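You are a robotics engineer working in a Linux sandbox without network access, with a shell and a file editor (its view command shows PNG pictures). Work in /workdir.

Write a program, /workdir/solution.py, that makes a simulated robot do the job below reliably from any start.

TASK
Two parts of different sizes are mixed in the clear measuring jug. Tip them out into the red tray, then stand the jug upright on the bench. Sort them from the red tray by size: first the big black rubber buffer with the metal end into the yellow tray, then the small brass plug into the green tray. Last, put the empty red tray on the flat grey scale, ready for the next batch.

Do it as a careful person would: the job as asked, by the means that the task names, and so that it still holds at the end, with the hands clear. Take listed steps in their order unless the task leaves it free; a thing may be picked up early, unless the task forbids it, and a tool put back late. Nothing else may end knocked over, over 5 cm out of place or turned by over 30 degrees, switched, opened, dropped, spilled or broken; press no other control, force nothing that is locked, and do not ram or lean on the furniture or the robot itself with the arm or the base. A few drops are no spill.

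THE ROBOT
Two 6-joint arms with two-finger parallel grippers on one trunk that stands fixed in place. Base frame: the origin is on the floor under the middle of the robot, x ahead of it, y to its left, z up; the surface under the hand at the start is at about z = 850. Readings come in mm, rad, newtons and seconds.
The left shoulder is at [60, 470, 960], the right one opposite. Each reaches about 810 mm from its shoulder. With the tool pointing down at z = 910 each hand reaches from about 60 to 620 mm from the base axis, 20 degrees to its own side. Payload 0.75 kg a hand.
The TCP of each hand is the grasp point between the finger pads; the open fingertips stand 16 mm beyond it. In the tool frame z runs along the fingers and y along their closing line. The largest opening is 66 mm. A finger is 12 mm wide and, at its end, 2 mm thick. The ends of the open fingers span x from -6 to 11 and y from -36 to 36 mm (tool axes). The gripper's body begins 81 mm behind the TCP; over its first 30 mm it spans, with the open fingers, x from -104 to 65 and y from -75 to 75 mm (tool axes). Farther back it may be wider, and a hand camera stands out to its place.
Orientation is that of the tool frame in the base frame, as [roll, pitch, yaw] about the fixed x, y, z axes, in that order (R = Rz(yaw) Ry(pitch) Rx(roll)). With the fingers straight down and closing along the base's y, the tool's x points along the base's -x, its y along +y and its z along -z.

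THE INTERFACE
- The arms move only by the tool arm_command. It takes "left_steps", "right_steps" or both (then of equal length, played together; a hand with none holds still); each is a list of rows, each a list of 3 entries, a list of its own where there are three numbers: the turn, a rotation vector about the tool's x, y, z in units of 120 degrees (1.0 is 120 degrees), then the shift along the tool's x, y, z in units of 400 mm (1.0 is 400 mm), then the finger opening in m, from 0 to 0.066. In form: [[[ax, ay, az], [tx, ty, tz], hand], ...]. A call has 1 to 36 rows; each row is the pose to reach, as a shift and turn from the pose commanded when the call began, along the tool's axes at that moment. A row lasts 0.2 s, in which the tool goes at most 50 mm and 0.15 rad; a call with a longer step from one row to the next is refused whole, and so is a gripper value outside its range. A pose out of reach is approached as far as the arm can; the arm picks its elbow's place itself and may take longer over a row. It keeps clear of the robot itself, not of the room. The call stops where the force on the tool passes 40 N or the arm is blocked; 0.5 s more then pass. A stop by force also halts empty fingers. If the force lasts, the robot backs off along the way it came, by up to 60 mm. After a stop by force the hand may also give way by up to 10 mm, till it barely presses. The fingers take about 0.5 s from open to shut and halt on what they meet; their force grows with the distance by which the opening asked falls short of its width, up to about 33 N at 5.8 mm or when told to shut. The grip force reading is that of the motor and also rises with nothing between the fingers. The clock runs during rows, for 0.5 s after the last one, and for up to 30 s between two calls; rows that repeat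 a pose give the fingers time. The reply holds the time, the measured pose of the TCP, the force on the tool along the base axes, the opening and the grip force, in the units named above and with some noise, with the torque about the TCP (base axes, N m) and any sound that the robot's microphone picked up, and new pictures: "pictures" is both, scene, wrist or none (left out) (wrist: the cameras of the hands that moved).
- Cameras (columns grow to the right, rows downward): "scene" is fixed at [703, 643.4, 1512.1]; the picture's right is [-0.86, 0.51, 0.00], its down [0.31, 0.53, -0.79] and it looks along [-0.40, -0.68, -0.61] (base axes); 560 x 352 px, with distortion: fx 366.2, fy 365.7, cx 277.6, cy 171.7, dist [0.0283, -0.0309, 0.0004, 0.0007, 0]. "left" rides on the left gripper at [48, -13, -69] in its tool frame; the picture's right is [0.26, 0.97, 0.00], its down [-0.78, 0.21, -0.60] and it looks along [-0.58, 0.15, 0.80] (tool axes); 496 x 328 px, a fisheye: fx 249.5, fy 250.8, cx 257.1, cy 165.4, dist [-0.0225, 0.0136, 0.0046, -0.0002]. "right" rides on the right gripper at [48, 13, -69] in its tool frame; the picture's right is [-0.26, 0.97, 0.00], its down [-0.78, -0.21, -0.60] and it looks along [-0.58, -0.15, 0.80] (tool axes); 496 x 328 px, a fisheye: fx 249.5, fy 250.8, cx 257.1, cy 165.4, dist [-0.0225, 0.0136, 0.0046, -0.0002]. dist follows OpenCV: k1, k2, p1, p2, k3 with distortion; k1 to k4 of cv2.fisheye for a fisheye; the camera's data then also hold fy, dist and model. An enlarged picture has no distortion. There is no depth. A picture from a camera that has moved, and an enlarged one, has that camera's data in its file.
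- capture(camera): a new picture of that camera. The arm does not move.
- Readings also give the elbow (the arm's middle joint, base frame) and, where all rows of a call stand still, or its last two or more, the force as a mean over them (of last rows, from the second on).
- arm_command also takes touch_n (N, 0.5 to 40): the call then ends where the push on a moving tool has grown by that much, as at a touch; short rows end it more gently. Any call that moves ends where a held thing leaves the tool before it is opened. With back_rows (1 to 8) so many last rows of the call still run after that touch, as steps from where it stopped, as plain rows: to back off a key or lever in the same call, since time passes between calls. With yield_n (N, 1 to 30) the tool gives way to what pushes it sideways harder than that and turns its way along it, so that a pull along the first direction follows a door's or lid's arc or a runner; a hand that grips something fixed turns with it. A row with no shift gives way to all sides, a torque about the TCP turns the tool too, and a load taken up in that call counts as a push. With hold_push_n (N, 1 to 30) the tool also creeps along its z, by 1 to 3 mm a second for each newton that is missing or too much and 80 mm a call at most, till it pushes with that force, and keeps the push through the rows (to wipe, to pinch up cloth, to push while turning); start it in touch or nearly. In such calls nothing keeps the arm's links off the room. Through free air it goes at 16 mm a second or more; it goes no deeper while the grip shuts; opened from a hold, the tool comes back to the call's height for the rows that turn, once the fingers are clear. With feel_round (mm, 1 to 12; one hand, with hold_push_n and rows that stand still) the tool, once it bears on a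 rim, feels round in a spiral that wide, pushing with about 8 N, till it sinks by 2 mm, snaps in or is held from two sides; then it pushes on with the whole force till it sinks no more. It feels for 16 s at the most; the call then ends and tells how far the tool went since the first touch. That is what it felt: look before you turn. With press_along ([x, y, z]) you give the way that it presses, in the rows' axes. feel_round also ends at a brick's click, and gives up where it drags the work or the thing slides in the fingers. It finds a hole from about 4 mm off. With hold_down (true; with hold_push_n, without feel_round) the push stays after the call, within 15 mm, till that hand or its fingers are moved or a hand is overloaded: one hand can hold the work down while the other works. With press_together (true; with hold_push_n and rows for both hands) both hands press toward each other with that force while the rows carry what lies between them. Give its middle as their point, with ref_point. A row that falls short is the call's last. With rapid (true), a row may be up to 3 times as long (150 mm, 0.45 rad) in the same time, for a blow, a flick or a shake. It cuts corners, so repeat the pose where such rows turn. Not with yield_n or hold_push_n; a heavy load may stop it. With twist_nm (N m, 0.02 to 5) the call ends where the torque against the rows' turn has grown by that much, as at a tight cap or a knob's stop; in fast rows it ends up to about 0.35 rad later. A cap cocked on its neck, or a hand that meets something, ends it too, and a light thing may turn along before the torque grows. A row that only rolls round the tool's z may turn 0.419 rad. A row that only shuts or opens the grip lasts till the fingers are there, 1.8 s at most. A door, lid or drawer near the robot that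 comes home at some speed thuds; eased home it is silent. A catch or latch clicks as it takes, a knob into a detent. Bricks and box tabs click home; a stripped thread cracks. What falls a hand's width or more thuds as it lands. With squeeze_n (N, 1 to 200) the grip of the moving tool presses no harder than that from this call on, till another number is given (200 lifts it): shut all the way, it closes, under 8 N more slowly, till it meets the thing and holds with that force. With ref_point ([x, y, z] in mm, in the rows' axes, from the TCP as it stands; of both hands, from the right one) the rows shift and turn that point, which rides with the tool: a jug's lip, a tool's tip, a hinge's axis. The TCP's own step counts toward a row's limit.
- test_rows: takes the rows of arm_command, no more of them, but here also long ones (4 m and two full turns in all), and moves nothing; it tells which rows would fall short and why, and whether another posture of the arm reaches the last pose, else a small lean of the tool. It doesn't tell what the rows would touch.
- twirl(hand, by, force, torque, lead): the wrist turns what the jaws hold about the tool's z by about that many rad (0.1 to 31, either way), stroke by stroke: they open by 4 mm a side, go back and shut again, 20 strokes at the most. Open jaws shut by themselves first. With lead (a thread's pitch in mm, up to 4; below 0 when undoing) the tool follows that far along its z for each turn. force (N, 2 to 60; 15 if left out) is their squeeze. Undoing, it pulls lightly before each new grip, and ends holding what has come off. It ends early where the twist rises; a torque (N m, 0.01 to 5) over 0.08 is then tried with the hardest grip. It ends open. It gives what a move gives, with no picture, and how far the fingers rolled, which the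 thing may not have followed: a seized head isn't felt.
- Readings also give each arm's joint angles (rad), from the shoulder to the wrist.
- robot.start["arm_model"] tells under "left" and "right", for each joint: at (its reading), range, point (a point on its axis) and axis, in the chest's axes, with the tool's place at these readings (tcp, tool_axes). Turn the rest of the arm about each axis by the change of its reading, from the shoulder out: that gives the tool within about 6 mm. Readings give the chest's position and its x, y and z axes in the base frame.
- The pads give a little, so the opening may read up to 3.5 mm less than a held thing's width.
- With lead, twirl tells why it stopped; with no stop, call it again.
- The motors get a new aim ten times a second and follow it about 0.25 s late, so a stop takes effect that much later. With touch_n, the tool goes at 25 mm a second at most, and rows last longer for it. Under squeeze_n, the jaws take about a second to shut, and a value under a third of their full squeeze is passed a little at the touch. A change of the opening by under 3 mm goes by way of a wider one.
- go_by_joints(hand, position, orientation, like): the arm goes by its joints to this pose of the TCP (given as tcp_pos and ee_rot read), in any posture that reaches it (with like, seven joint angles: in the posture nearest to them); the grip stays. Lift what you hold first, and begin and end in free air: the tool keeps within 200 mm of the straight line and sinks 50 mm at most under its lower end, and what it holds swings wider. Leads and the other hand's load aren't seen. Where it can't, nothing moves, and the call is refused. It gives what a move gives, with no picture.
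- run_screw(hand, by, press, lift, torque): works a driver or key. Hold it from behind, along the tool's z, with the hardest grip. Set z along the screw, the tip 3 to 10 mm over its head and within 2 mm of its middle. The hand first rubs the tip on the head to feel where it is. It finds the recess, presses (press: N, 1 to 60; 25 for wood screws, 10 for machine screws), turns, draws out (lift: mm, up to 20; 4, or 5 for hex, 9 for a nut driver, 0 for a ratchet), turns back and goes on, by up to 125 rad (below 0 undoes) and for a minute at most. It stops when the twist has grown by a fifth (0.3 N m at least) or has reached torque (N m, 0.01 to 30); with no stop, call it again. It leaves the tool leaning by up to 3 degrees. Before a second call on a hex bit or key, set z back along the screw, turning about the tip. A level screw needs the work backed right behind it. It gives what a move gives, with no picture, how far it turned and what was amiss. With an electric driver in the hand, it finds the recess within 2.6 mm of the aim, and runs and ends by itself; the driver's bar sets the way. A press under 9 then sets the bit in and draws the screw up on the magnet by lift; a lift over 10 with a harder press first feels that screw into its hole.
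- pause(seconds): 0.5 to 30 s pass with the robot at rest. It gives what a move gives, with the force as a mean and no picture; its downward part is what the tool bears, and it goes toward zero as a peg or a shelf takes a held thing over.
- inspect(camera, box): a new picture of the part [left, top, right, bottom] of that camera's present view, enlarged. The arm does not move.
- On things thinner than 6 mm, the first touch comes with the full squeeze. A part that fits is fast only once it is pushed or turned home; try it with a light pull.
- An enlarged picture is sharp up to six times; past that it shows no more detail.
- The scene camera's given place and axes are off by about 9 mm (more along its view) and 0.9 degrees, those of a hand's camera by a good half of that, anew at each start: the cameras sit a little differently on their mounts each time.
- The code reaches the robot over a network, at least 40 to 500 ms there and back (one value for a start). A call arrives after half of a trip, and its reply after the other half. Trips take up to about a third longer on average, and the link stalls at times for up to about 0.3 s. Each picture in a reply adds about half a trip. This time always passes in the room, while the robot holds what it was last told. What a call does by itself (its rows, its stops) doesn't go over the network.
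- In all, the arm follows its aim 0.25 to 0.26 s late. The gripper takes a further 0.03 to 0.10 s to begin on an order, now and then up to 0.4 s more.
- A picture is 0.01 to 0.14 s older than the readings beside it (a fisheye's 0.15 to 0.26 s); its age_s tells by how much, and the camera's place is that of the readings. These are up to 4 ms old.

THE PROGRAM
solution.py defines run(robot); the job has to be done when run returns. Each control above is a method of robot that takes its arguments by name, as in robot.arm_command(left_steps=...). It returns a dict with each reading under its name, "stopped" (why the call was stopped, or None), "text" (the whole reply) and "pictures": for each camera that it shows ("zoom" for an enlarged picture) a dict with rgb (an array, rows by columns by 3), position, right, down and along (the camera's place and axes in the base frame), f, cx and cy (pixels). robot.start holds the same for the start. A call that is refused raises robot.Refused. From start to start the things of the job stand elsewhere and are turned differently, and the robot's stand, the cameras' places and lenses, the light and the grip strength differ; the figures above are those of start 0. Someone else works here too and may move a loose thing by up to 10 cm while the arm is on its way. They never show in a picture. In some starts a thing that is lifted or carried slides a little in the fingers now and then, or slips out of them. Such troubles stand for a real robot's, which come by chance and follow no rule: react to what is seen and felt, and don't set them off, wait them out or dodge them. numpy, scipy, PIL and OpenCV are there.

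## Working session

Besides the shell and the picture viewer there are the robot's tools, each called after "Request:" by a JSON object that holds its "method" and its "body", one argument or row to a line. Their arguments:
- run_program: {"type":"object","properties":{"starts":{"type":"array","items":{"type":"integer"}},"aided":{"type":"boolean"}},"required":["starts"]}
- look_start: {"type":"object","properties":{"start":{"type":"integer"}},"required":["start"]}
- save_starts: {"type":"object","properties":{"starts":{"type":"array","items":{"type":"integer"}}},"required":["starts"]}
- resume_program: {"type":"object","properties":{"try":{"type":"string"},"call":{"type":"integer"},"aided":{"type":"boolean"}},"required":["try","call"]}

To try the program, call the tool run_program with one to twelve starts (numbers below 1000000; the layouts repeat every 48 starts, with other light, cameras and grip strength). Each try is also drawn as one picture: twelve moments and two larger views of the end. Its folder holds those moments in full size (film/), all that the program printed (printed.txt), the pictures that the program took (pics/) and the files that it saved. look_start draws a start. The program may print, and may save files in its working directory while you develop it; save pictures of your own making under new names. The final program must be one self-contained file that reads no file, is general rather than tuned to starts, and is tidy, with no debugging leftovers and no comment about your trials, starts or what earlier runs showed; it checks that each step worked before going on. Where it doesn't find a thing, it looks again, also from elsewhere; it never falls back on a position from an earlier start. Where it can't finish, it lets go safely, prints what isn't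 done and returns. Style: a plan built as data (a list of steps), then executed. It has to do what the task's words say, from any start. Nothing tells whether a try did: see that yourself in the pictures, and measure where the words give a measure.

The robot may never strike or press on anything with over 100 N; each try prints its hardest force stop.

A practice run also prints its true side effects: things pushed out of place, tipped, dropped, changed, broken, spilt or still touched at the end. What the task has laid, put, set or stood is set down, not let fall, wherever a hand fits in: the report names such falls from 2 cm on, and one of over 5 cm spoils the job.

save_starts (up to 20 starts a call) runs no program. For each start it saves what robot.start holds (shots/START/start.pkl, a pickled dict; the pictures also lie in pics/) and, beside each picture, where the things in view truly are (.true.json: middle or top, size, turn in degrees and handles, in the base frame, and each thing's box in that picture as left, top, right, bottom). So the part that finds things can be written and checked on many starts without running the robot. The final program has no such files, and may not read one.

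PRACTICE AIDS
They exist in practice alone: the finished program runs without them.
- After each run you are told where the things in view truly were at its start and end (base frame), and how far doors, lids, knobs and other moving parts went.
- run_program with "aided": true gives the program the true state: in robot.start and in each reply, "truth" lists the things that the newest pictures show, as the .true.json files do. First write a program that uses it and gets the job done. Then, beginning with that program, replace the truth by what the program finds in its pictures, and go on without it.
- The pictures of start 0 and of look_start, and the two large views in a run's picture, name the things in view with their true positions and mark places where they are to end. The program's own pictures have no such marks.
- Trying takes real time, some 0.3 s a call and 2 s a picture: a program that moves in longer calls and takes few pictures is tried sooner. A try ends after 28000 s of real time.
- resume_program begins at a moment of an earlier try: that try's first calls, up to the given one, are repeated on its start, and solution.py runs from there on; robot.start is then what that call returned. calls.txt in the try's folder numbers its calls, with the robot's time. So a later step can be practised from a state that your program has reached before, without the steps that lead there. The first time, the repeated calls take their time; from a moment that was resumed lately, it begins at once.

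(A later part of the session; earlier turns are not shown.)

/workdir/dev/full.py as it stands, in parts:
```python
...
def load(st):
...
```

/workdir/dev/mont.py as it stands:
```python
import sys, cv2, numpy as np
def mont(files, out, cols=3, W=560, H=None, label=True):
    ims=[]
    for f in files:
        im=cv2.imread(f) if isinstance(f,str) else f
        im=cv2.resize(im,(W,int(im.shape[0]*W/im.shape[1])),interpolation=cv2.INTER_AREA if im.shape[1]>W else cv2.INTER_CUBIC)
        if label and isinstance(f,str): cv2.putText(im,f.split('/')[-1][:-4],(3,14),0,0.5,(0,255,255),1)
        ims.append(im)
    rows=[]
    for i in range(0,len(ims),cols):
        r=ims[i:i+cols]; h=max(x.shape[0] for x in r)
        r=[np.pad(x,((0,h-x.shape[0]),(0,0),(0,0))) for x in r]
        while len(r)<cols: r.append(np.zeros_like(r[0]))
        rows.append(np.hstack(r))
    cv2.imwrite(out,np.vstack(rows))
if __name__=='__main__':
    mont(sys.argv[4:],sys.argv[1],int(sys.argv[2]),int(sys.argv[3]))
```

View /workdir/dev/m.png

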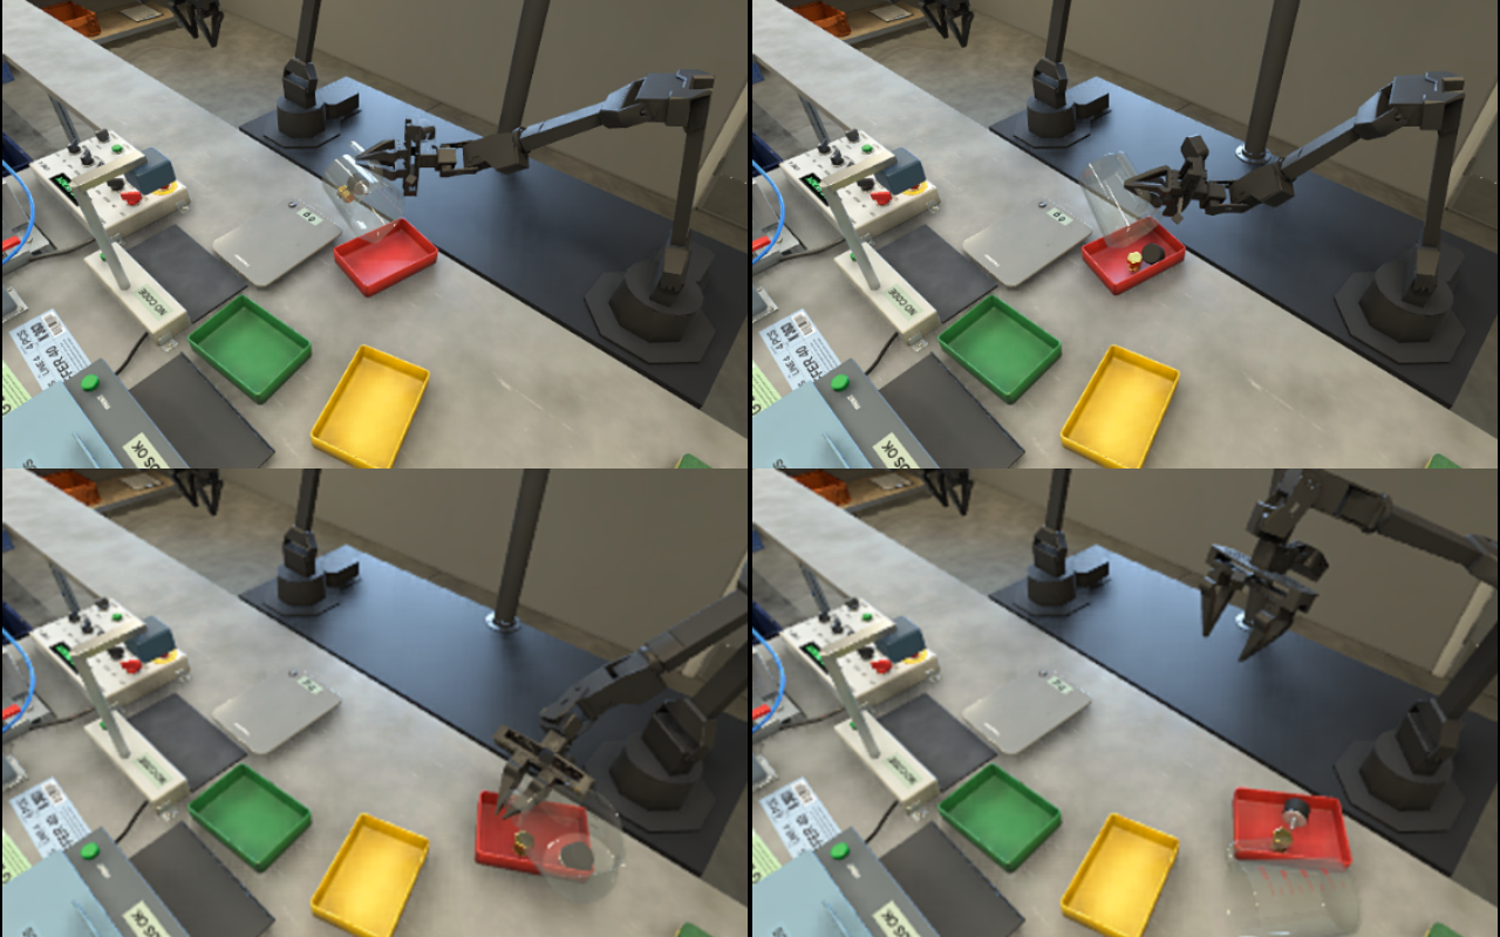

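```bash
cd /workdir/dev; python - <<'E'
import pickle,numpy as np,sys
L,JL,K=pickle.load(open('/workdir/runs/014_start25/log.pkl','rb'))
for i in range(20,49):
    n,kw,r=L[i]
    t=[(x['name'][:4],np.round(x.get('centre',x.get('middle',[0])),0).tolist(),x.get('tilt'),x.get('yaw')) for x in r.get('truth',[]) if 'jug' in x['name'] or ('tray' in x['name'] and x['centre'][0]<400)]
    if n=='arm_command': print(i,len(kw.get('left_steps',[])),r['clock'],r['left_finger_gap'],r['left_grip_force'],r['left_ft_force'],r['stopped'],t)
E
```

```text
20 4 42.9 36.1 0.0 [-7.2, 8.7, 2.8] None [('meas', [366.0, 285.0, 922.0], 0, -90.0), ('part', [296.0, 44.0, 867.0], 0, 167.0)]
21 5 44.9 8.1 20.5 [-3.5, 4.0, 3.2] None [('meas', [368.0, 281.0, 923.0], 0, -91.0), ('part', [296.0, 44.0, 867.0], 0, 167.0)]
22 7 46.8 7.5 21.0 [2.0, 0.6, -14.2] None [('meas', [355.0, 279.0, 962.0], 8, -87.0), ('part', [296.0, 44.0, 867.0], 0, 167.0)]
23 16 51.8 5.8 21.3 [-2.4, 15.2, -2.4] None [('meas', [265.0, -37.0, 983.0], 67, -108.0), ('part', [296.0, 44.0, 867.0], 0, 167.0)]
25 16 57.1 5.8 20.6 [0.3, -1.0, 7.3] None [('meas', [265.0, -54.0, 965.0], 88, -164.0), ('part', [296.0, 44.0, 867.0], 0, 167.0)]
27 12 61.7 5.9 21.7 [2.0, -10.0, 3.5] None [('meas', [269.0, -46.0, 970.0], 95, 108.0), ('part', [296.0, 43.0, 869.0], 1, 167.0)]
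29 12 65.8 6.2 21.0 [2.8, -7.8, 6.0] None [('meas', [271.0, -37.0, 973.0], 101, 94.0), ('part', [296.0, 43.0, 868.0], 1, 167.0)]
31 12 70.4 6.3 21.1 [2.6, -3.2, 6.9] None [('meas', [274.0, -25.0, 973.0], 107, 85.0), ('part', [296.0, 40.0, 867.0], 0, 167.0)]
33 12 74.9 6.2 20.3 [1.3, 1.0, 17.1] None [('meas', [277.0, -19.0, 974.0], 113, 81.0), ('part', [295.0, 38.0, 867.0], 0, 167.0)]
35 12 79.5 6.1 20.9 [1.0, -3.8, 7.7] None [('meas', [276.0, -9.0, 965.0], 118, 77.0), ('part', [292.0, 27.0, 867.0], 0, 167.0)]
37 12 83.7 6.1 21.0 [0.6, -0.8, 4.8] None [('meas', [275.0, -9.0, 976.0], 125, 78.0), ('part', [291.0, 27.0, 867.0], 0, 167.0)]
39 28 91.1 6.0 21.0 [0.0, 0.5, -10.1] None [('meas', [261.0, -54.0, 975.0], 65, -110.0), ('part', [291.0, 27.0, 867.0], 0, 167.0)]
40 21 96.1 6.0 21.2 [5.2, -9.0, 4.0] None [('meas', [372.0, 427.0, 978.0], 9, -91.0), ('part', [337.0, 354.0, 867.0], 0, 120.0)]
41 7 98.1 9.1 21.2 [4.3, -4.0, 11.4] None [('meas', [374.0, 432.0, 968.0], 25, -96.0), ('part', [322.0, 377.0, 867.0], 0, 121.0)]
42 4 99.5 13.0 20.6 [3.8, -3.9, 18.0] None [('meas', [368.0, 436.0, 963.0], 33, -94.0), ('part', [311.0, 385.0, 867.0], 0, 123.0)]
43 5 101.1 17.7 20.9 [7.0, -3.6, 21.0] None [('meas', [372.0, 434.0, 960.0], 40, -99.0), ('part', [311.0, 385.0, 867.0], 0, 123.0)]
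44 5 103.0 36.4 0.1 [1.0, -2.7, 1.4] None [('meas', [421.0, 435.0, 903.0], 86, -128.0), ('part', [304.0, 379.0, 867.0], 0, 125.0)]
45 7 105.2 36.4 0.0 [10.5, -7.0, -2.1] None [('meas', [421.0, 435.0, 903.0], 86, -128.0), ('part', [304.0, 379.0, 867.0], 0, 125.0)]
46 3 106.4 66.0 0.0 [2.7, -6.3, -6.6] None [('meas', [421.0, 435.0, 903.0], 86, -128.0), ('part', [304.0, 379.0, 867.0], 0, 125.0)]
47 2 107.3 66.0 0.0 [8.1, -5.8, -3.9] None [('meas', [421.0, 435.0, 903.0], 86, -128.0), ('part', [304.0, 379.0, 867.0], 0, 125.0)]
```

```bash
cd /workdir/dev; python - <<'E'
import pickle,numpy as np,sys
L,JL,K=pickle.load(open('/workdir/runs/014_start25/log.pkl','rb'))
for i in (37,39,40,41,42):
    n,kw,r=L[i]
    for x in r['truth']:
        if any(s in x['name'] for s in ('jug','buffer','plug')): print(i,{k:v for k,v in x.items() if k not in('box','boxes')})
E
grep -n "^[A-Z_, ]* = " ../src/*.py | cut -c1-200
```

```text
37 {'name': 'measuring jug', 'centre': [275.0, -9.0, 976.0], 'size': [173.0, 120.0, 145.0], 'yaw': 78.0, 'tilt': 125, 'foot_top_z': [861.0, 1090.0], 'handles': [[286.0, 41.0, 1037.0]]}
37 {'name': 'rubber buffer', 'centre': [272.0, 65.0, 875.0], 'size': [40.0, 40.0, 50.0], 'yaw': 154.0, 'tilt': 139, 'foot_top_z': [839.0, 912.0]}
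37 {'name': 'brass plug', 'centre': [309.0, 45.0, 869.0], 'size': [31.0, 27.0, 30.0], 'yaw': 112.0, 'tilt': 180, 'foot_top_z': [854.0, 884.0]}
39 {'name': 'measuring jug', 'centre': [261.0, -54.0, 975.0], 'size': [173.0, 120.0, 145.0], 'yaw': -110.0, 'tilt': 65, 'foot_top_z': [865.0, 1085.0], 'handles': [[252.0, -79.0, 1051.0]]}
39 {'name': 'rubber buffer', 'centre': [272.0, 65.0, 875.0], 'size': [40.0, 40.0, 50.0], 'yaw': 154.0, 'tilt': 139, 'foot_top_z': [839.0, 912.0]}
39 {'name': 'brass plug', 'centre': [309.0, 45.0, 869.0], 'size': [31.0, 27.0, 30.0], 'yaw': 112.0, 'tilt': 180, 'foot_top_z': [854.0, 884.0]}
40 {'name': 'measuring jug', 'centre': [372.0, 427.0, 978.0], 'size': [173.0, 120.0, 145.0], 'yaw': -91.0, 'tilt': 9, 'foot_top_z': [891.0, 1064.0], 'handles': [[372.0, 348.0, 992.0]]}
40 {'name': 'rubber buffer', 'centre': [340.0, 422.0, 878.0], 'size': [40.0, 40.0, 50.0], 'yaw': 43.0, 'tilt': 153, 'foot_top_z': [843.0, 913.0]}
40 {'name': 'brass plug', 'centre': [362.0, 353.0, 869.0], 'size': [31.0, 27.0, 30.0], 'yaw': 64.0, 'tilt': 180, 'foot_top_z': [854.0, 884.0]}
41 {'name': 'measuring jug', 'centre': [374.0, 432.0, 968.0], 'size': [173.0, 120.0, 145.0], 'yaw': -96.0, 'tilt': 25, 'foot_top_z': [866.0, 1070.0], 'handles': [[368.0, 352.0, 963.0]]}
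41 {'name': 'rubber buffer', 'centre': [322.0, 444.0, 878.0], 'size': [40.0, 40.0, 50.0], 'yaw': 45.0, 'tilt': 153, 'foot_top_z': [843.0, 913.0]}
41 {'name': 'brass plug', 'centre': [347.0, 377.0, 869.0], 'size': [31.0, 27.0, 30.0], 'yaw': 66.0, 'tilt': 180, 'foot_top_z': [854.0, 884.0]}
42 {'name': 'measuring jug', 'centre': [368.0, 436.0, 963.0], 'size': [173.0, 120.0, 145.0], 'yaw': -94.0, 'tilt': 33, 'foot_top_z': [849.0, 1077.0], 'handles': [[366.0, 358.0, 945.0]]}
42 {'name': 'rubber buffer', 'centre': [310.0, 452.0, 878.0], 'size': [40.0, 40.0, 50.0], 'yaw': 48.0, 'tilt': 153, 'foot_top_z': [843.0, 913.0]}
42 {'name': 'brass plug', 'centre': [336.0, 385.0, 869.0], 'size': [31.0, 27.0, 30.0], 'yaw': 68.0, 'tilt': 180, 'foot_top_z': [854.0, 884.0]}
../src/a_geom.py:17:BENCH = 850.0
../src/a_geom.py:18:STAND, NEAR = 200.0, 400.0   # the x where the robot's own stand ends, and where the air kept free for it ends
../src/a_geom.py:19:UP = np.array([0.0, 0.0, 1.0])
../src/a_geom.py:130:SIDE = {"left": 1, "right": -1}
../src/a_geom.py:131:OTHER = {"left": "right", "right": "left"}
../src/a_geom.py:132:UPPER_ARM, FOREARM, HAND = np.array([60.0, 0, 300.0]), 300.0, 200.0
../src/a_geom.py:133:JOINT_LOW = np.array([-3.054, -1.815, 0.035, -3.054, -1.833, -3.054])
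../src/a_geom.py:134:JOINT_HIGH = np.array([3.054, 1.222, 3.107, 3.054, 2.199, 3.054])
../src/a_geom.py:191:OPEN, FINGER_TIP = 66.0, 15.5
../src/a_geom.py:192:PAD = np.array([3.0, 0.0, 0.0])
../src/a_geom.py:193:HAND_BODY = np.array([*itertools.product(np.linspace(-104, 65, 6), np.linspace(-75, 75, 5), (-81, -130)),
../src/b_view.py:3:BENCH_GRID = np.array(list(itertools.product(range(260, 620, 6), range(-400, 460, 6), [BENCH])))
../src/c_survey.py:3:TRAY_HALF, TRAY_HEIGHT, TRAY_WALL = np.array([85.0, 60.0]), 35.0, 3.0
../src/c_survey.py:4:TRAY_FLOOR = BENCH + 4.0
../src/c_survey.py:5:TRAY_CORNERS = np.array([(x, y, z) for x in (-85, 85) for y in (-60, 60) for z in (0, TRAY_HEIGHT)])
../src/c_survey.py:6:WORK_CORNER, WORK_SIZE = np.array([80.0, -520.0]), np.array([760.0, 1080.0])
../src/c_survey.py:104:    SLOTS = {"left": slice(0, 12), "right": slice(12, 24), "scene": slice(24, 30),
../src/c_survey.py:106:    ARM_DOUBT = [3, 3, 6, 0.006, 0.006, 0.008, 0.025, 0.025, 0.03, 0.05, 0.05, 0.05]
../src/c_survey.py:107:    SCENE_DOUBT = [5, 5, 10, 0.01, 0.01, 0.01]
../src/c_survey.py:108:    TRAY_DOUBT = [100, 100, 1]
../src/c_survey.py:109:    JITTER_DOUBT = [0.5, 0.5, 0.8, 0.002, 0.002, 0.002]
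../src/c_survey.py:110:    TRAYS = ("red", "green", "yellow")
../src/d_parts.py:4:PARTS = {"buffer": [Rod("rubber", 20, -25, 3, 24), Rod("mirror", 19, 3, 5, 24), Rod("metal", 4, 5, 25, 12)],
../src/d_parts.py:6:BULK = {"buffer": -10.0, "plug": -2.0}   # where on its axis the middle of a part's body lies
../src/d_parts.py:7:LEANS = ((0, 1), (180, 1), (90, 12), (62, 8), (125, 8), (155, 6))   # tilts (degrees) to try, each in so many directions
../src/d_parts.py:8:PART_POINTS = {name: np.vstack([ring(rod.radius, z, rod.sides) for rod in rods for z in (rod.low, rod.high)])
../src/e_shapes.py:3:JUG_HEIGHT = 145.0
../src/e_shapes.py:4:JUG_BODY = np.vstack([ring(49.5, 0), ring(55, 75), ring(60, 145), [(73, 0, 145)]])
../src/e_shapes.py:5:JUG_HANDLE = np.array(list(itertools.product((-100, -55), (-11, 11), (35, 85, 133))), float)
../src/e_shapes.py:6:HANDLE_PATH = np.array([(-62, 0, 130), (-78, 0, 130), (-90, 0, 124), (-95.5, 0, 108), (-94.4, 0, 75), (-93.2, 0, 38)])
../src/e_shapes.py:7:NEARBY = np.array(list(itertools.product(range(-9, 10, 3), range(-9, 10, 3), [0])))
../src/e_shapes.py:8:SCALE_TOP, SCALE_BUTTON = BENCH + 18, np.array([-104.0, -55.0, 0])
../src/e_shapes.py:31:JUG_RINGS = [loop(ring(40.5, 2, 48), 6), loop(ring(48.7, 2, 48), 8), loop(ring(59, 145, 48), 7)]
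../src/e_shapes.py:32:SCALE_LINES = np.hstack([loop(rounded((-128, -85), (92, 85), 20), 6), loop(rounded((-117, -30), (-93, 30), 0.5), 3),
../src/g_arm.py:3:HOVER = 55.0
../src/h_pour.py:3:JUG_LIP, JUG_GRIP = np.array([64.0, 0, JUG_HEIGHT]), np.array([-95.0, 0, 90])
../src/h_pour.py:4:JUG_POINTS = np.vstack([JUG_BODY, JUG_HANDLE])
../src/h_pour.py:5:JUG_SKIN = np.vstack([JUG_BODY] + [ring(49.5 + 10.5 * z / JUG_HEIGHT, z, 48) for z in np.linspace(0, JUG_HEIGHT, 30)])
../src/h_pour.py:6:JUG_CLEAR = BENCH + TRAY_HEIGHT + 15
../src/h_pour.py:7:SAFE_TILT, LEVEL_TILT, FULL_TILT = rad(65), rad(88), rad(125)
../src/i_grips.py:3:WALL_DEPTH, WALL_GAP = 15.0, 16.0
../src/i_grips.py:6:ACROSS = {"buffer": [(z, 0, 40) for z in (-22, -16, -10, -3)] + [(12, 0, 8), (19, 0, 8)],
../src/i_grips.py:8:ENDS = {"buffer": [(-10, 14, 30), (0, 0, 50)], "plug": [(0, 4, 30)]}
../src/i_grips.py:10:FINGER_SKIN = np.array([(x * (5 + 0.3 * back), outer * (1.2 + 0.39 * back), -back)
../src/j_job.py:3:LOOKOUTS = [np.array([x, y, BENCH]) for x, y in ((350, 200), (400, -200), (470, 0), (330, 380), (330, -380))]
../src/j_job.py:4:HANDLE_GAP = 36.0
../src/j_job.py:378:PLAN = [Step("find the trays", Job.get_bearings, ()),
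../src/j_job.py:386:TRIES = 5
```

```bash
cd /workdir; cat src/c_survey.py; cat dev/t42.py; cat dev/lib.py
```

```text
# ---------------------------------------------------------------- trays and calibration

TRAY_HALF, TRAY_HEIGHT, TRAY_WALL = np.array([85.0, 60.0]), 35.0, 3.0
TRAY_FLOOR = BENCH + 4.0
TRAY_CORNERS = np.array([(x, y, z) for x in (-85, 85) for y in (-60, 60) for z in (0, TRAY_HEIGHT)])
WORK_CORNER, WORK_SIZE = np.array([80.0, -520.0]), np.array([760.0, 1080.0])


def tray_outline(eye):
    """A tray's outline from an eye in its own frame: points, directions, normals, and which are feet."""
    rows = []
    for axis, side in itertools.product((0, 1), (1, -1)):
        outward, along = side * np.eye(3)[axis], np.eye(3)[1 - axis]
        ahead = eye @ outward - TRAY_HALF[axis]
        radius, z, inset = (3.0, 3.0, 0.8) if ahead > 0 else (1.5, 32.5, -0.15)
        bulge = radius * unit(np.array([eye[2] - z, -ahead]))
        edge = outward * (TRAY_HALF[axis] - inset - radius + bulge[0]) + UP * (z + bulge[1])
        half = TRAY_HALF[1 - axis] - 12
        rows += [[edge + s * along, along, outward, [ahead > 0] * 3] for s in np.arange(-half, half + 1, 8)]
    points, along, outward, foot = np.array(rows, float).transpose(1, 0, 2)
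    return points, along, outward, foot[:, 0] > 0


def tray_edges(view, name, place, height, reach):
    """Outline points of a tray (own frame) with the pixels, normals and weights found for them."""
    pose = standing(place, height)
    points, along, outward, foot = tray_outline(carry(inv(pose), view.pose[:3, 3]))
    pixels, normals = view.outline(carry(pose, points), along @ pose[:3, :3].T, outward @ pose[:3, :3].T)
    density = view.focal / norm(pose[:3, 3] - view.pose[:3, 3])
    strength, region = view.paints[name]
    found, pixels = view.snap(strength, pixels, normals, max(reach * density, 2), 3, region)
    others = sum(paint[1] for other, paint in view.paints.items() if other != name)
    found &= ~foot | (sample(others, pixels + max(3, 2 * density) * normals, 0) < 0.5)
    weights = np.where(foot, 0.5, 1.0) / np.hypot(0.25, 0.3 * density)
    return points[found], pixels[found], normals[found], weights[found]


def edge_misfit(view, edges, pose, camera=None):
    points, pixels, normals, weights = edges
    return ((view.project(carry(pose, points), camera) - pixels) * normals).sum(1) * weights


def tray_solid(margin=0.0):
    """Points along the edges of a tray, grown by a margin."""
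    side = np.linspace(-1, 1, 7)
    return np.array([(x * (TRAY_HALF[0] + margin), y * (TRAY_HALF[1] + margin), z) for x in side for y in side
                     for z in (0, TRAY_HEIGHT + margin) if max(abs(x), abs(y)) == 1])


def stray_paint(view, name, old, new):
    """The share of a tray's paint, seen at a new pose, that it could not show at its old one."""
    paint = view.paints[name][1] * view.plain * view.mask(carry(new, tray_solid()))
    return (paint * (1 - view.mask(carry(old, tray_solid(2))))).sum() / (paint.sum() + 1)


def spot_tray(view, name, expected, height):
    """The place (x, y, yaw) where a picture shows a tray; None if too little of it is seen."""
    cell, level = 4.0, height + TRAY_HEIGHT / 2
    shape = tuple((WORK_SIZE / cell).astype(int))
    painted = view.plan(view.paints[name][1] * view.plain, WORK_CORNER, shape, cell, level)
    if painted.sum() * cell ** 2 < 5000:
        return None
    bare = view.plan(view.plain, WORK_CORNER, shape, cell, level) - painted
    grid = np.stack(np.mgrid[:shape[0], :shape[1]], axis=-1) * cell + WORK_CORNER
    middle = np.average(grid.reshape(-1, 2), axis=0, weights=painted.ravel()) if expected is None else expected[:2]
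    sight = np.r_[middle, level] - view.pose[:3, 3]
    smear = np.clip(sight[:2] / abs(sight[2]), -2, 2) * TRAY_HEIGHT / 2
    distance = 0 if expected is None else norm(grid - expected[:2], axis=2)
    best = (-np.inf, None, 0)
    for yaw in (0 if expected is None else expected[2]) + rad(np.arange(-90, 90, 5)):
        corners = (TRAY_CORNERS @ turn_z(yaw).T)[:, :2]
        inner = np.zeros((81, 81), np.float32)
        fill_hull(inner, np.vstack([corners + smear, corners - smear])[:, ::-1] / cell + 40)
        rim = cv2.dilate(inner, np.ones((11, 11), np.uint8)) - inner
        covered = cv2.filter2D(painted, -1, inner - 1.5 * rim, borderType=cv2.BORDER_CONSTANT)
        score = (covered - 0.6 * cv2.filter2D(bare, -1, inner, borderType=cv2.BORDER_CONSTANT)) / inner.sum()
        if expected is not None:
            score -= 0.0005 * distance + 0.03 * abs(yaw - expected[2]) + (distance > 220)
        at = np.unravel_index(score.argmax(), shape)
        if score[at] > best[0]:
            best = (score[at], np.r_[grid[at], yaw], covered[at] / inner.sum())
    return best[1] if best[0] > 0.2 and best[2] > 0.3 else None


def fit_tray(view, name, expected, height=BENCH):
    """A tray's place and edges in one picture, with the camera taken as known; or None."""
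    place = spot_tray(view, name, expected, height)
    if place is None:
        return None
    for reach in (14, 8, 6):
        edges = tray_edges(view, name, place, height, reach)
        if len(edges[0]) < 16:
            return None
        for _ in range(3):
            misfit, slope = jacobian(lambda p: edge_misfit(view, edges, standing(p, height)), place, (0.1, 0.1, 1e-3))
            weighted = slope.T / (1 + (misfit / reach) ** 2)
            place = place - np.linalg.solve(weighted @ slope + np.diag([0.1, 0.1, 300]), weighted @ misfit)
    return place, edges


class Survey:
    """One Gaussian estimate of the arms' joint offsets, the cameras' mounts and the trays' places."""

    SLOTS = {"left": slice(0, 12), "right": slice(12, 24), "scene": slice(24, 30),
             "red": slice(30, 33), "green": slice(33, 36), "yellow": slice(36, 39), "jitter": slice(39, 45)}
    ARM_DOUBT = [3, 3, 6, 0.006, 0.006, 0.008, 0.025, 0.025, 0.03, 0.05, 0.05, 0.05]
    SCENE_DOUBT = [5, 5, 10, 0.01, 0.01, 0.01]
    TRAY_DOUBT = [100, 100, 1]
    JITTER_DOUBT = [0.5, 0.5, 0.8, 0.002, 0.002, 0.002]
    TRAYS = ("red", "green", "yellow")

    def __init__(self, start):
        self.doubt = np.r_[self.ARM_DOUBT * 2, self.SCENE_DOUBT, self.TRAY_DOUBT * 3, self.JITTER_DOUBT]
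        self.state, self.spread = np.zeros(len(self.doubt)), np.diag(self.doubt ** 2)
        self.given_mounts = {hand: inv(read_pose(start, hand)) @ camera_pose(start["pictures"][hand]) for hand in SIDE}
        self.known, self.seen, self.moved = set(), set(), set()
        self.heights = dict.fromkeys(self.TRAYS, BENCH)

    def offsets(self, hand):
        return self.state[self.SLOTS[hand]][6:]

    def mounts(self):
        return {hand: self.given_mounts[hand] @ nudge(self.state[self.SLOTS[hand]]) for hand in SIDE}

    def tray(self, name):
        return standing(self.state[self.SLOTS[name]], self.heights[name])

    def camera(self, view, state):
        own, pose = state[self.SLOTS[view.camera]], view.given
        if view.camera in SIDE:
            q = view.arms[view.camera]
            pose = forward(view.camera, q + own[6:]) @ inv(forward(view.camera, q)) @ pose
        return pose @ nudge(own) @ nudge(state[self.SLOTS["jitter"]])

    def view(self, camera, picture, reading):
        view = View(camera, picture, reading, self.mounts())
        view.pose = self.camera(view, self.state)
        return view

    def freed(self, state, spread, name, value):
        """Copies of an estimate in which all that was known of one slot is given up."""
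        state, spread, slot = state.copy(), spread.copy(), self.SLOTS[name]
        spread[slot, :] = spread[:, slot] = 0
        spread[slot, slot] = np.diag(self.doubt[slot] ** 2)
        state[slot] = value
        return state, spread

    def loosen(self, name, by):
        """Allow for a tray having been nudged by about so many mm."""
        slot = self.SLOTS[name]
        self.spread[slot, slot] += np.diag([by, by, by / 80]) ** 2

    def put(self, name, pose):
        """Note that a tray has been left at about this pose."""
        self.state, self.spread = self.freed(self.state, self.spread, name, place_of(pose))
        self.heights[name] = pose[2, 3]

    def solve(self, misfit, names, prior, spread, scales, begin=None):
        """Robust update from a misfit that depends on the named slots: state, spread and cost."""
        active = np.concatenate([np.arange(len(prior))[self.SLOTS[name]] for name in names])
        state, firmness = (prior if begin is None else begin).copy(), inv(spread)

        def of_active(values):
            trial = state.copy()
            trial[active] = values
            return misfit(trial)

        for scale in scales:
            value, slope = jacobian(of_active, state[active], self.doubt[active] * 1e-3)
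            weighted = 0.15 * slope.T / (1 + (value / scale) ** 2)
            total, pull = firmness.copy(), firmness @ (state - prior)
            total[np.ix_(active, active)] += weighted @ slope
            pull[active] += weighted @ value
            state = state - np.linalg.solve(total, pull)
        cost = 0.6 * np.log1p((misfit(state) / 2) ** 2).sum() + (state - prior) @ firmness @ (state - prior)
        return state, inv(total), cost

    def learn_mount(self, view):
        """Find where a hand's camera sits from the outline of its open fingers."""
        hand, slot = view.camera, self.SLOTS[view.camera]
        shape, density = finger_outline(view.gaps[hand]), view.focal / 100

        def contrast(shift):
            pixels, normals = view.outline(*shape, self.given_mounts[hand] @ frame(position=shift))
            outer, inner = (sample(view.brightness, pixels + s * density * normals) for s in (1, -1))
            return np.nansum(np.clip(outer - inner, -1, 0.7))

        state = self.state.copy()
        across, along = np.arange(-12, 13, 2), np.arange(-24, 25, 4)
        state[slot][:3] = max(itertools.product(across, across, along), key=contrast)
        for reach in (3, 1.5, 1):
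            pixels, normals = view.outline(*shape, self.given_mounts[hand] @ nudge(state[slot]))
            found, pixels = view.snap(-view.brightness, pixels, normals, reach * density, 0.08)
            edges = shape[0][found], pixels[found], normals[found], 10 / density

            def misfit(trial):
                return edge_misfit(view, edges, np.eye(4), self.given_mounts[hand] @ nudge(trial[slot]))

            state, spread, _ = self.solve(misfit, [hand], self.state, self.spread, (4 * reach, 2 * reach), state)
        if (abs(misfit(state)) < 3).sum() < 0.6 * len(found):
            return False
        self.state, self.spread = state, spread
        self.known.add(hand)
        return True

    def learn(self, view, names=TRAYS):
        """Take in the trays that a picture shows; `seen` and `moved` tell which."""
        fits = {name: fit_tray(view, name, self.state[self.SLOTS[name]] if name in self.known else None,
                               self.heights[name]) for name in names}
        fits = {name: fit for name, fit in fits.items() if fit is not None}
        edges = {name: fit[1] for name, fit in fits.items()}
        self.seen, self.moved = set(fits), set()
        if not fits:
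            return view

        def misfit(trial):
            camera = self.camera(view, trial)
            return np.concatenate([edge_misfit(view, found, standing(trial[self.SLOTS[name]], self.heights[name]), camera)
                                   for name, found in edges.items()])

        active, outcomes = [view.camera, "jitter", *fits], []
        familiar = [name for name in fits if name in self.known]
        for count in range(len(familiar) + 1):
            for moved in itertools.combinations(familiar, count):
                prior = self.state, self.spread
                for name in set(moved) | (set(fits) - self.known):
                    prior = self.freed(*prior, name, fits[name][0])
                state, _, cost = self.solve(misfit, active, *prior, (200, 30, 6, 2))
                outcomes.append((cost + 30 * count, state, prior, moved))
            if min(outcome[0] for outcome in outcomes) < 30 * (count + 1):
                break
        _, state, prior, moved = min(outcomes, key=lambda outcome: outcome[0])
        view.pose = self.camera(view, state)
        misread = [name for name in moved if stray_paint(
            view, name, self.tray(name), standing(state[self.SLOTS[name]], self.heights[name])) < 0.015]
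        if misread:
            view.pose = self.camera(view, self.state)
            return self.learn(view, [name for name in fits if name not in misread])
        for reach in (4, 2):
            view.pose = self.camera(view, state)
            edges = {name: tray_edges(view, name, state[self.SLOTS[name]], self.heights[name], reach) for name in fits}
            state, spread, _ = self.solve(misfit, active, *prior, (3, 2), state)
        view.pose = self.camera(view, state)
        self.state, self.spread = self.freed(state, spread, "jitter", 0)
        self.known |= set(fits)
        self.moved = set(moved)
        return view


from lib import *
out=[]
for i in range(48):
    l=LAY[i]; jug=standing(l['jug']); T=standing(l['red'])
    m,az,tw=plan_pour('left',jug,T,inv(handle_grip(1)))
    out.append('%d:%.2f/%.0f/%.0f'%(i,m,np.degrees(az),np.degrees(tw)))
    if i<3: print([round(carry(tipped(T,az,tw,rad(t)),(60,0,145))[2]-850) for t in (65,75,88,94,100,106,113,119,125)])
print(' '.join(out))
import glob,pickle,json,time,sys
for f in sorted(glob.glob('/workdir/src/[a-y]_*.py')): exec(compile(open(f).read(),f,'exec'))
from mont import mont
np.set_printoptions(precision=2,suppress=True,linewidth=170)
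def shot(i): return pickle.load(open(f'/workdir/shots/{i}/start.pkl','rb'))
def truth(i):
    th={}
    for c in ['scene','left','right']:
        for t in json.load(open(f'/workdir/shots/{i}/pics/000_{c}.true.json'))['things']:
            th[(t['name'],tuple(t.get('centre',t.get('top'))))]=t
    return list(th.values())
def layout(tr):
    T=[(t['centre'][0],t['centre'][1],np.radians(t['yaw'])) for t in tr if t['name']=='parts tray']; d={}
    if len(T)==3:
        red=min(T,key=lambda t:t[0]+0.5*t[1]); T.remove(red); T.sort(key=lambda t:t[1])
        d=dict(red=red,green=T[0],yellow=T[1])
    for t in tr:
        if t['name']=='measuring jug': a=np.radians(t['yaw']+180); d['jug']=(t['centre'][0]+14.5*np.cos(a),t['centre'][1]+14.5*np.sin(a),a)
        if t['name']=='flat scale pan': d['pan']=(t['top'][0],t['top'][1],np.radians(t['yaw']))
    return {k:np.array(v) for k,v in d.items()}
LAY=[layout(truth(i)) for i in range(48)]
def kept(run):
    K=pickle.load(open(f'/workdir/runs/{run}/log.pkl','rb'))[2]; out={}
    for k in K:
        v=View.__new__(View); v.camera,v.picture,v.rgb=k['camera'],k['picture'],k['picture']['rgb']; v.given=camera_pose(v.picture); v.pose=k['pose']; v.focal=v.picture['f']
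        v.arms,v.gaps,v.mount=k['arms'],k['gaps'],k['mount']; v.__dict__.update(k.get('extra',{})); v.truth=k['truth']; v.trays=k['trays']; v.call=k['call']; out[k['tag']]=v
    return out
def bgr(v): return v.rgb[...,::-1].copy()
```

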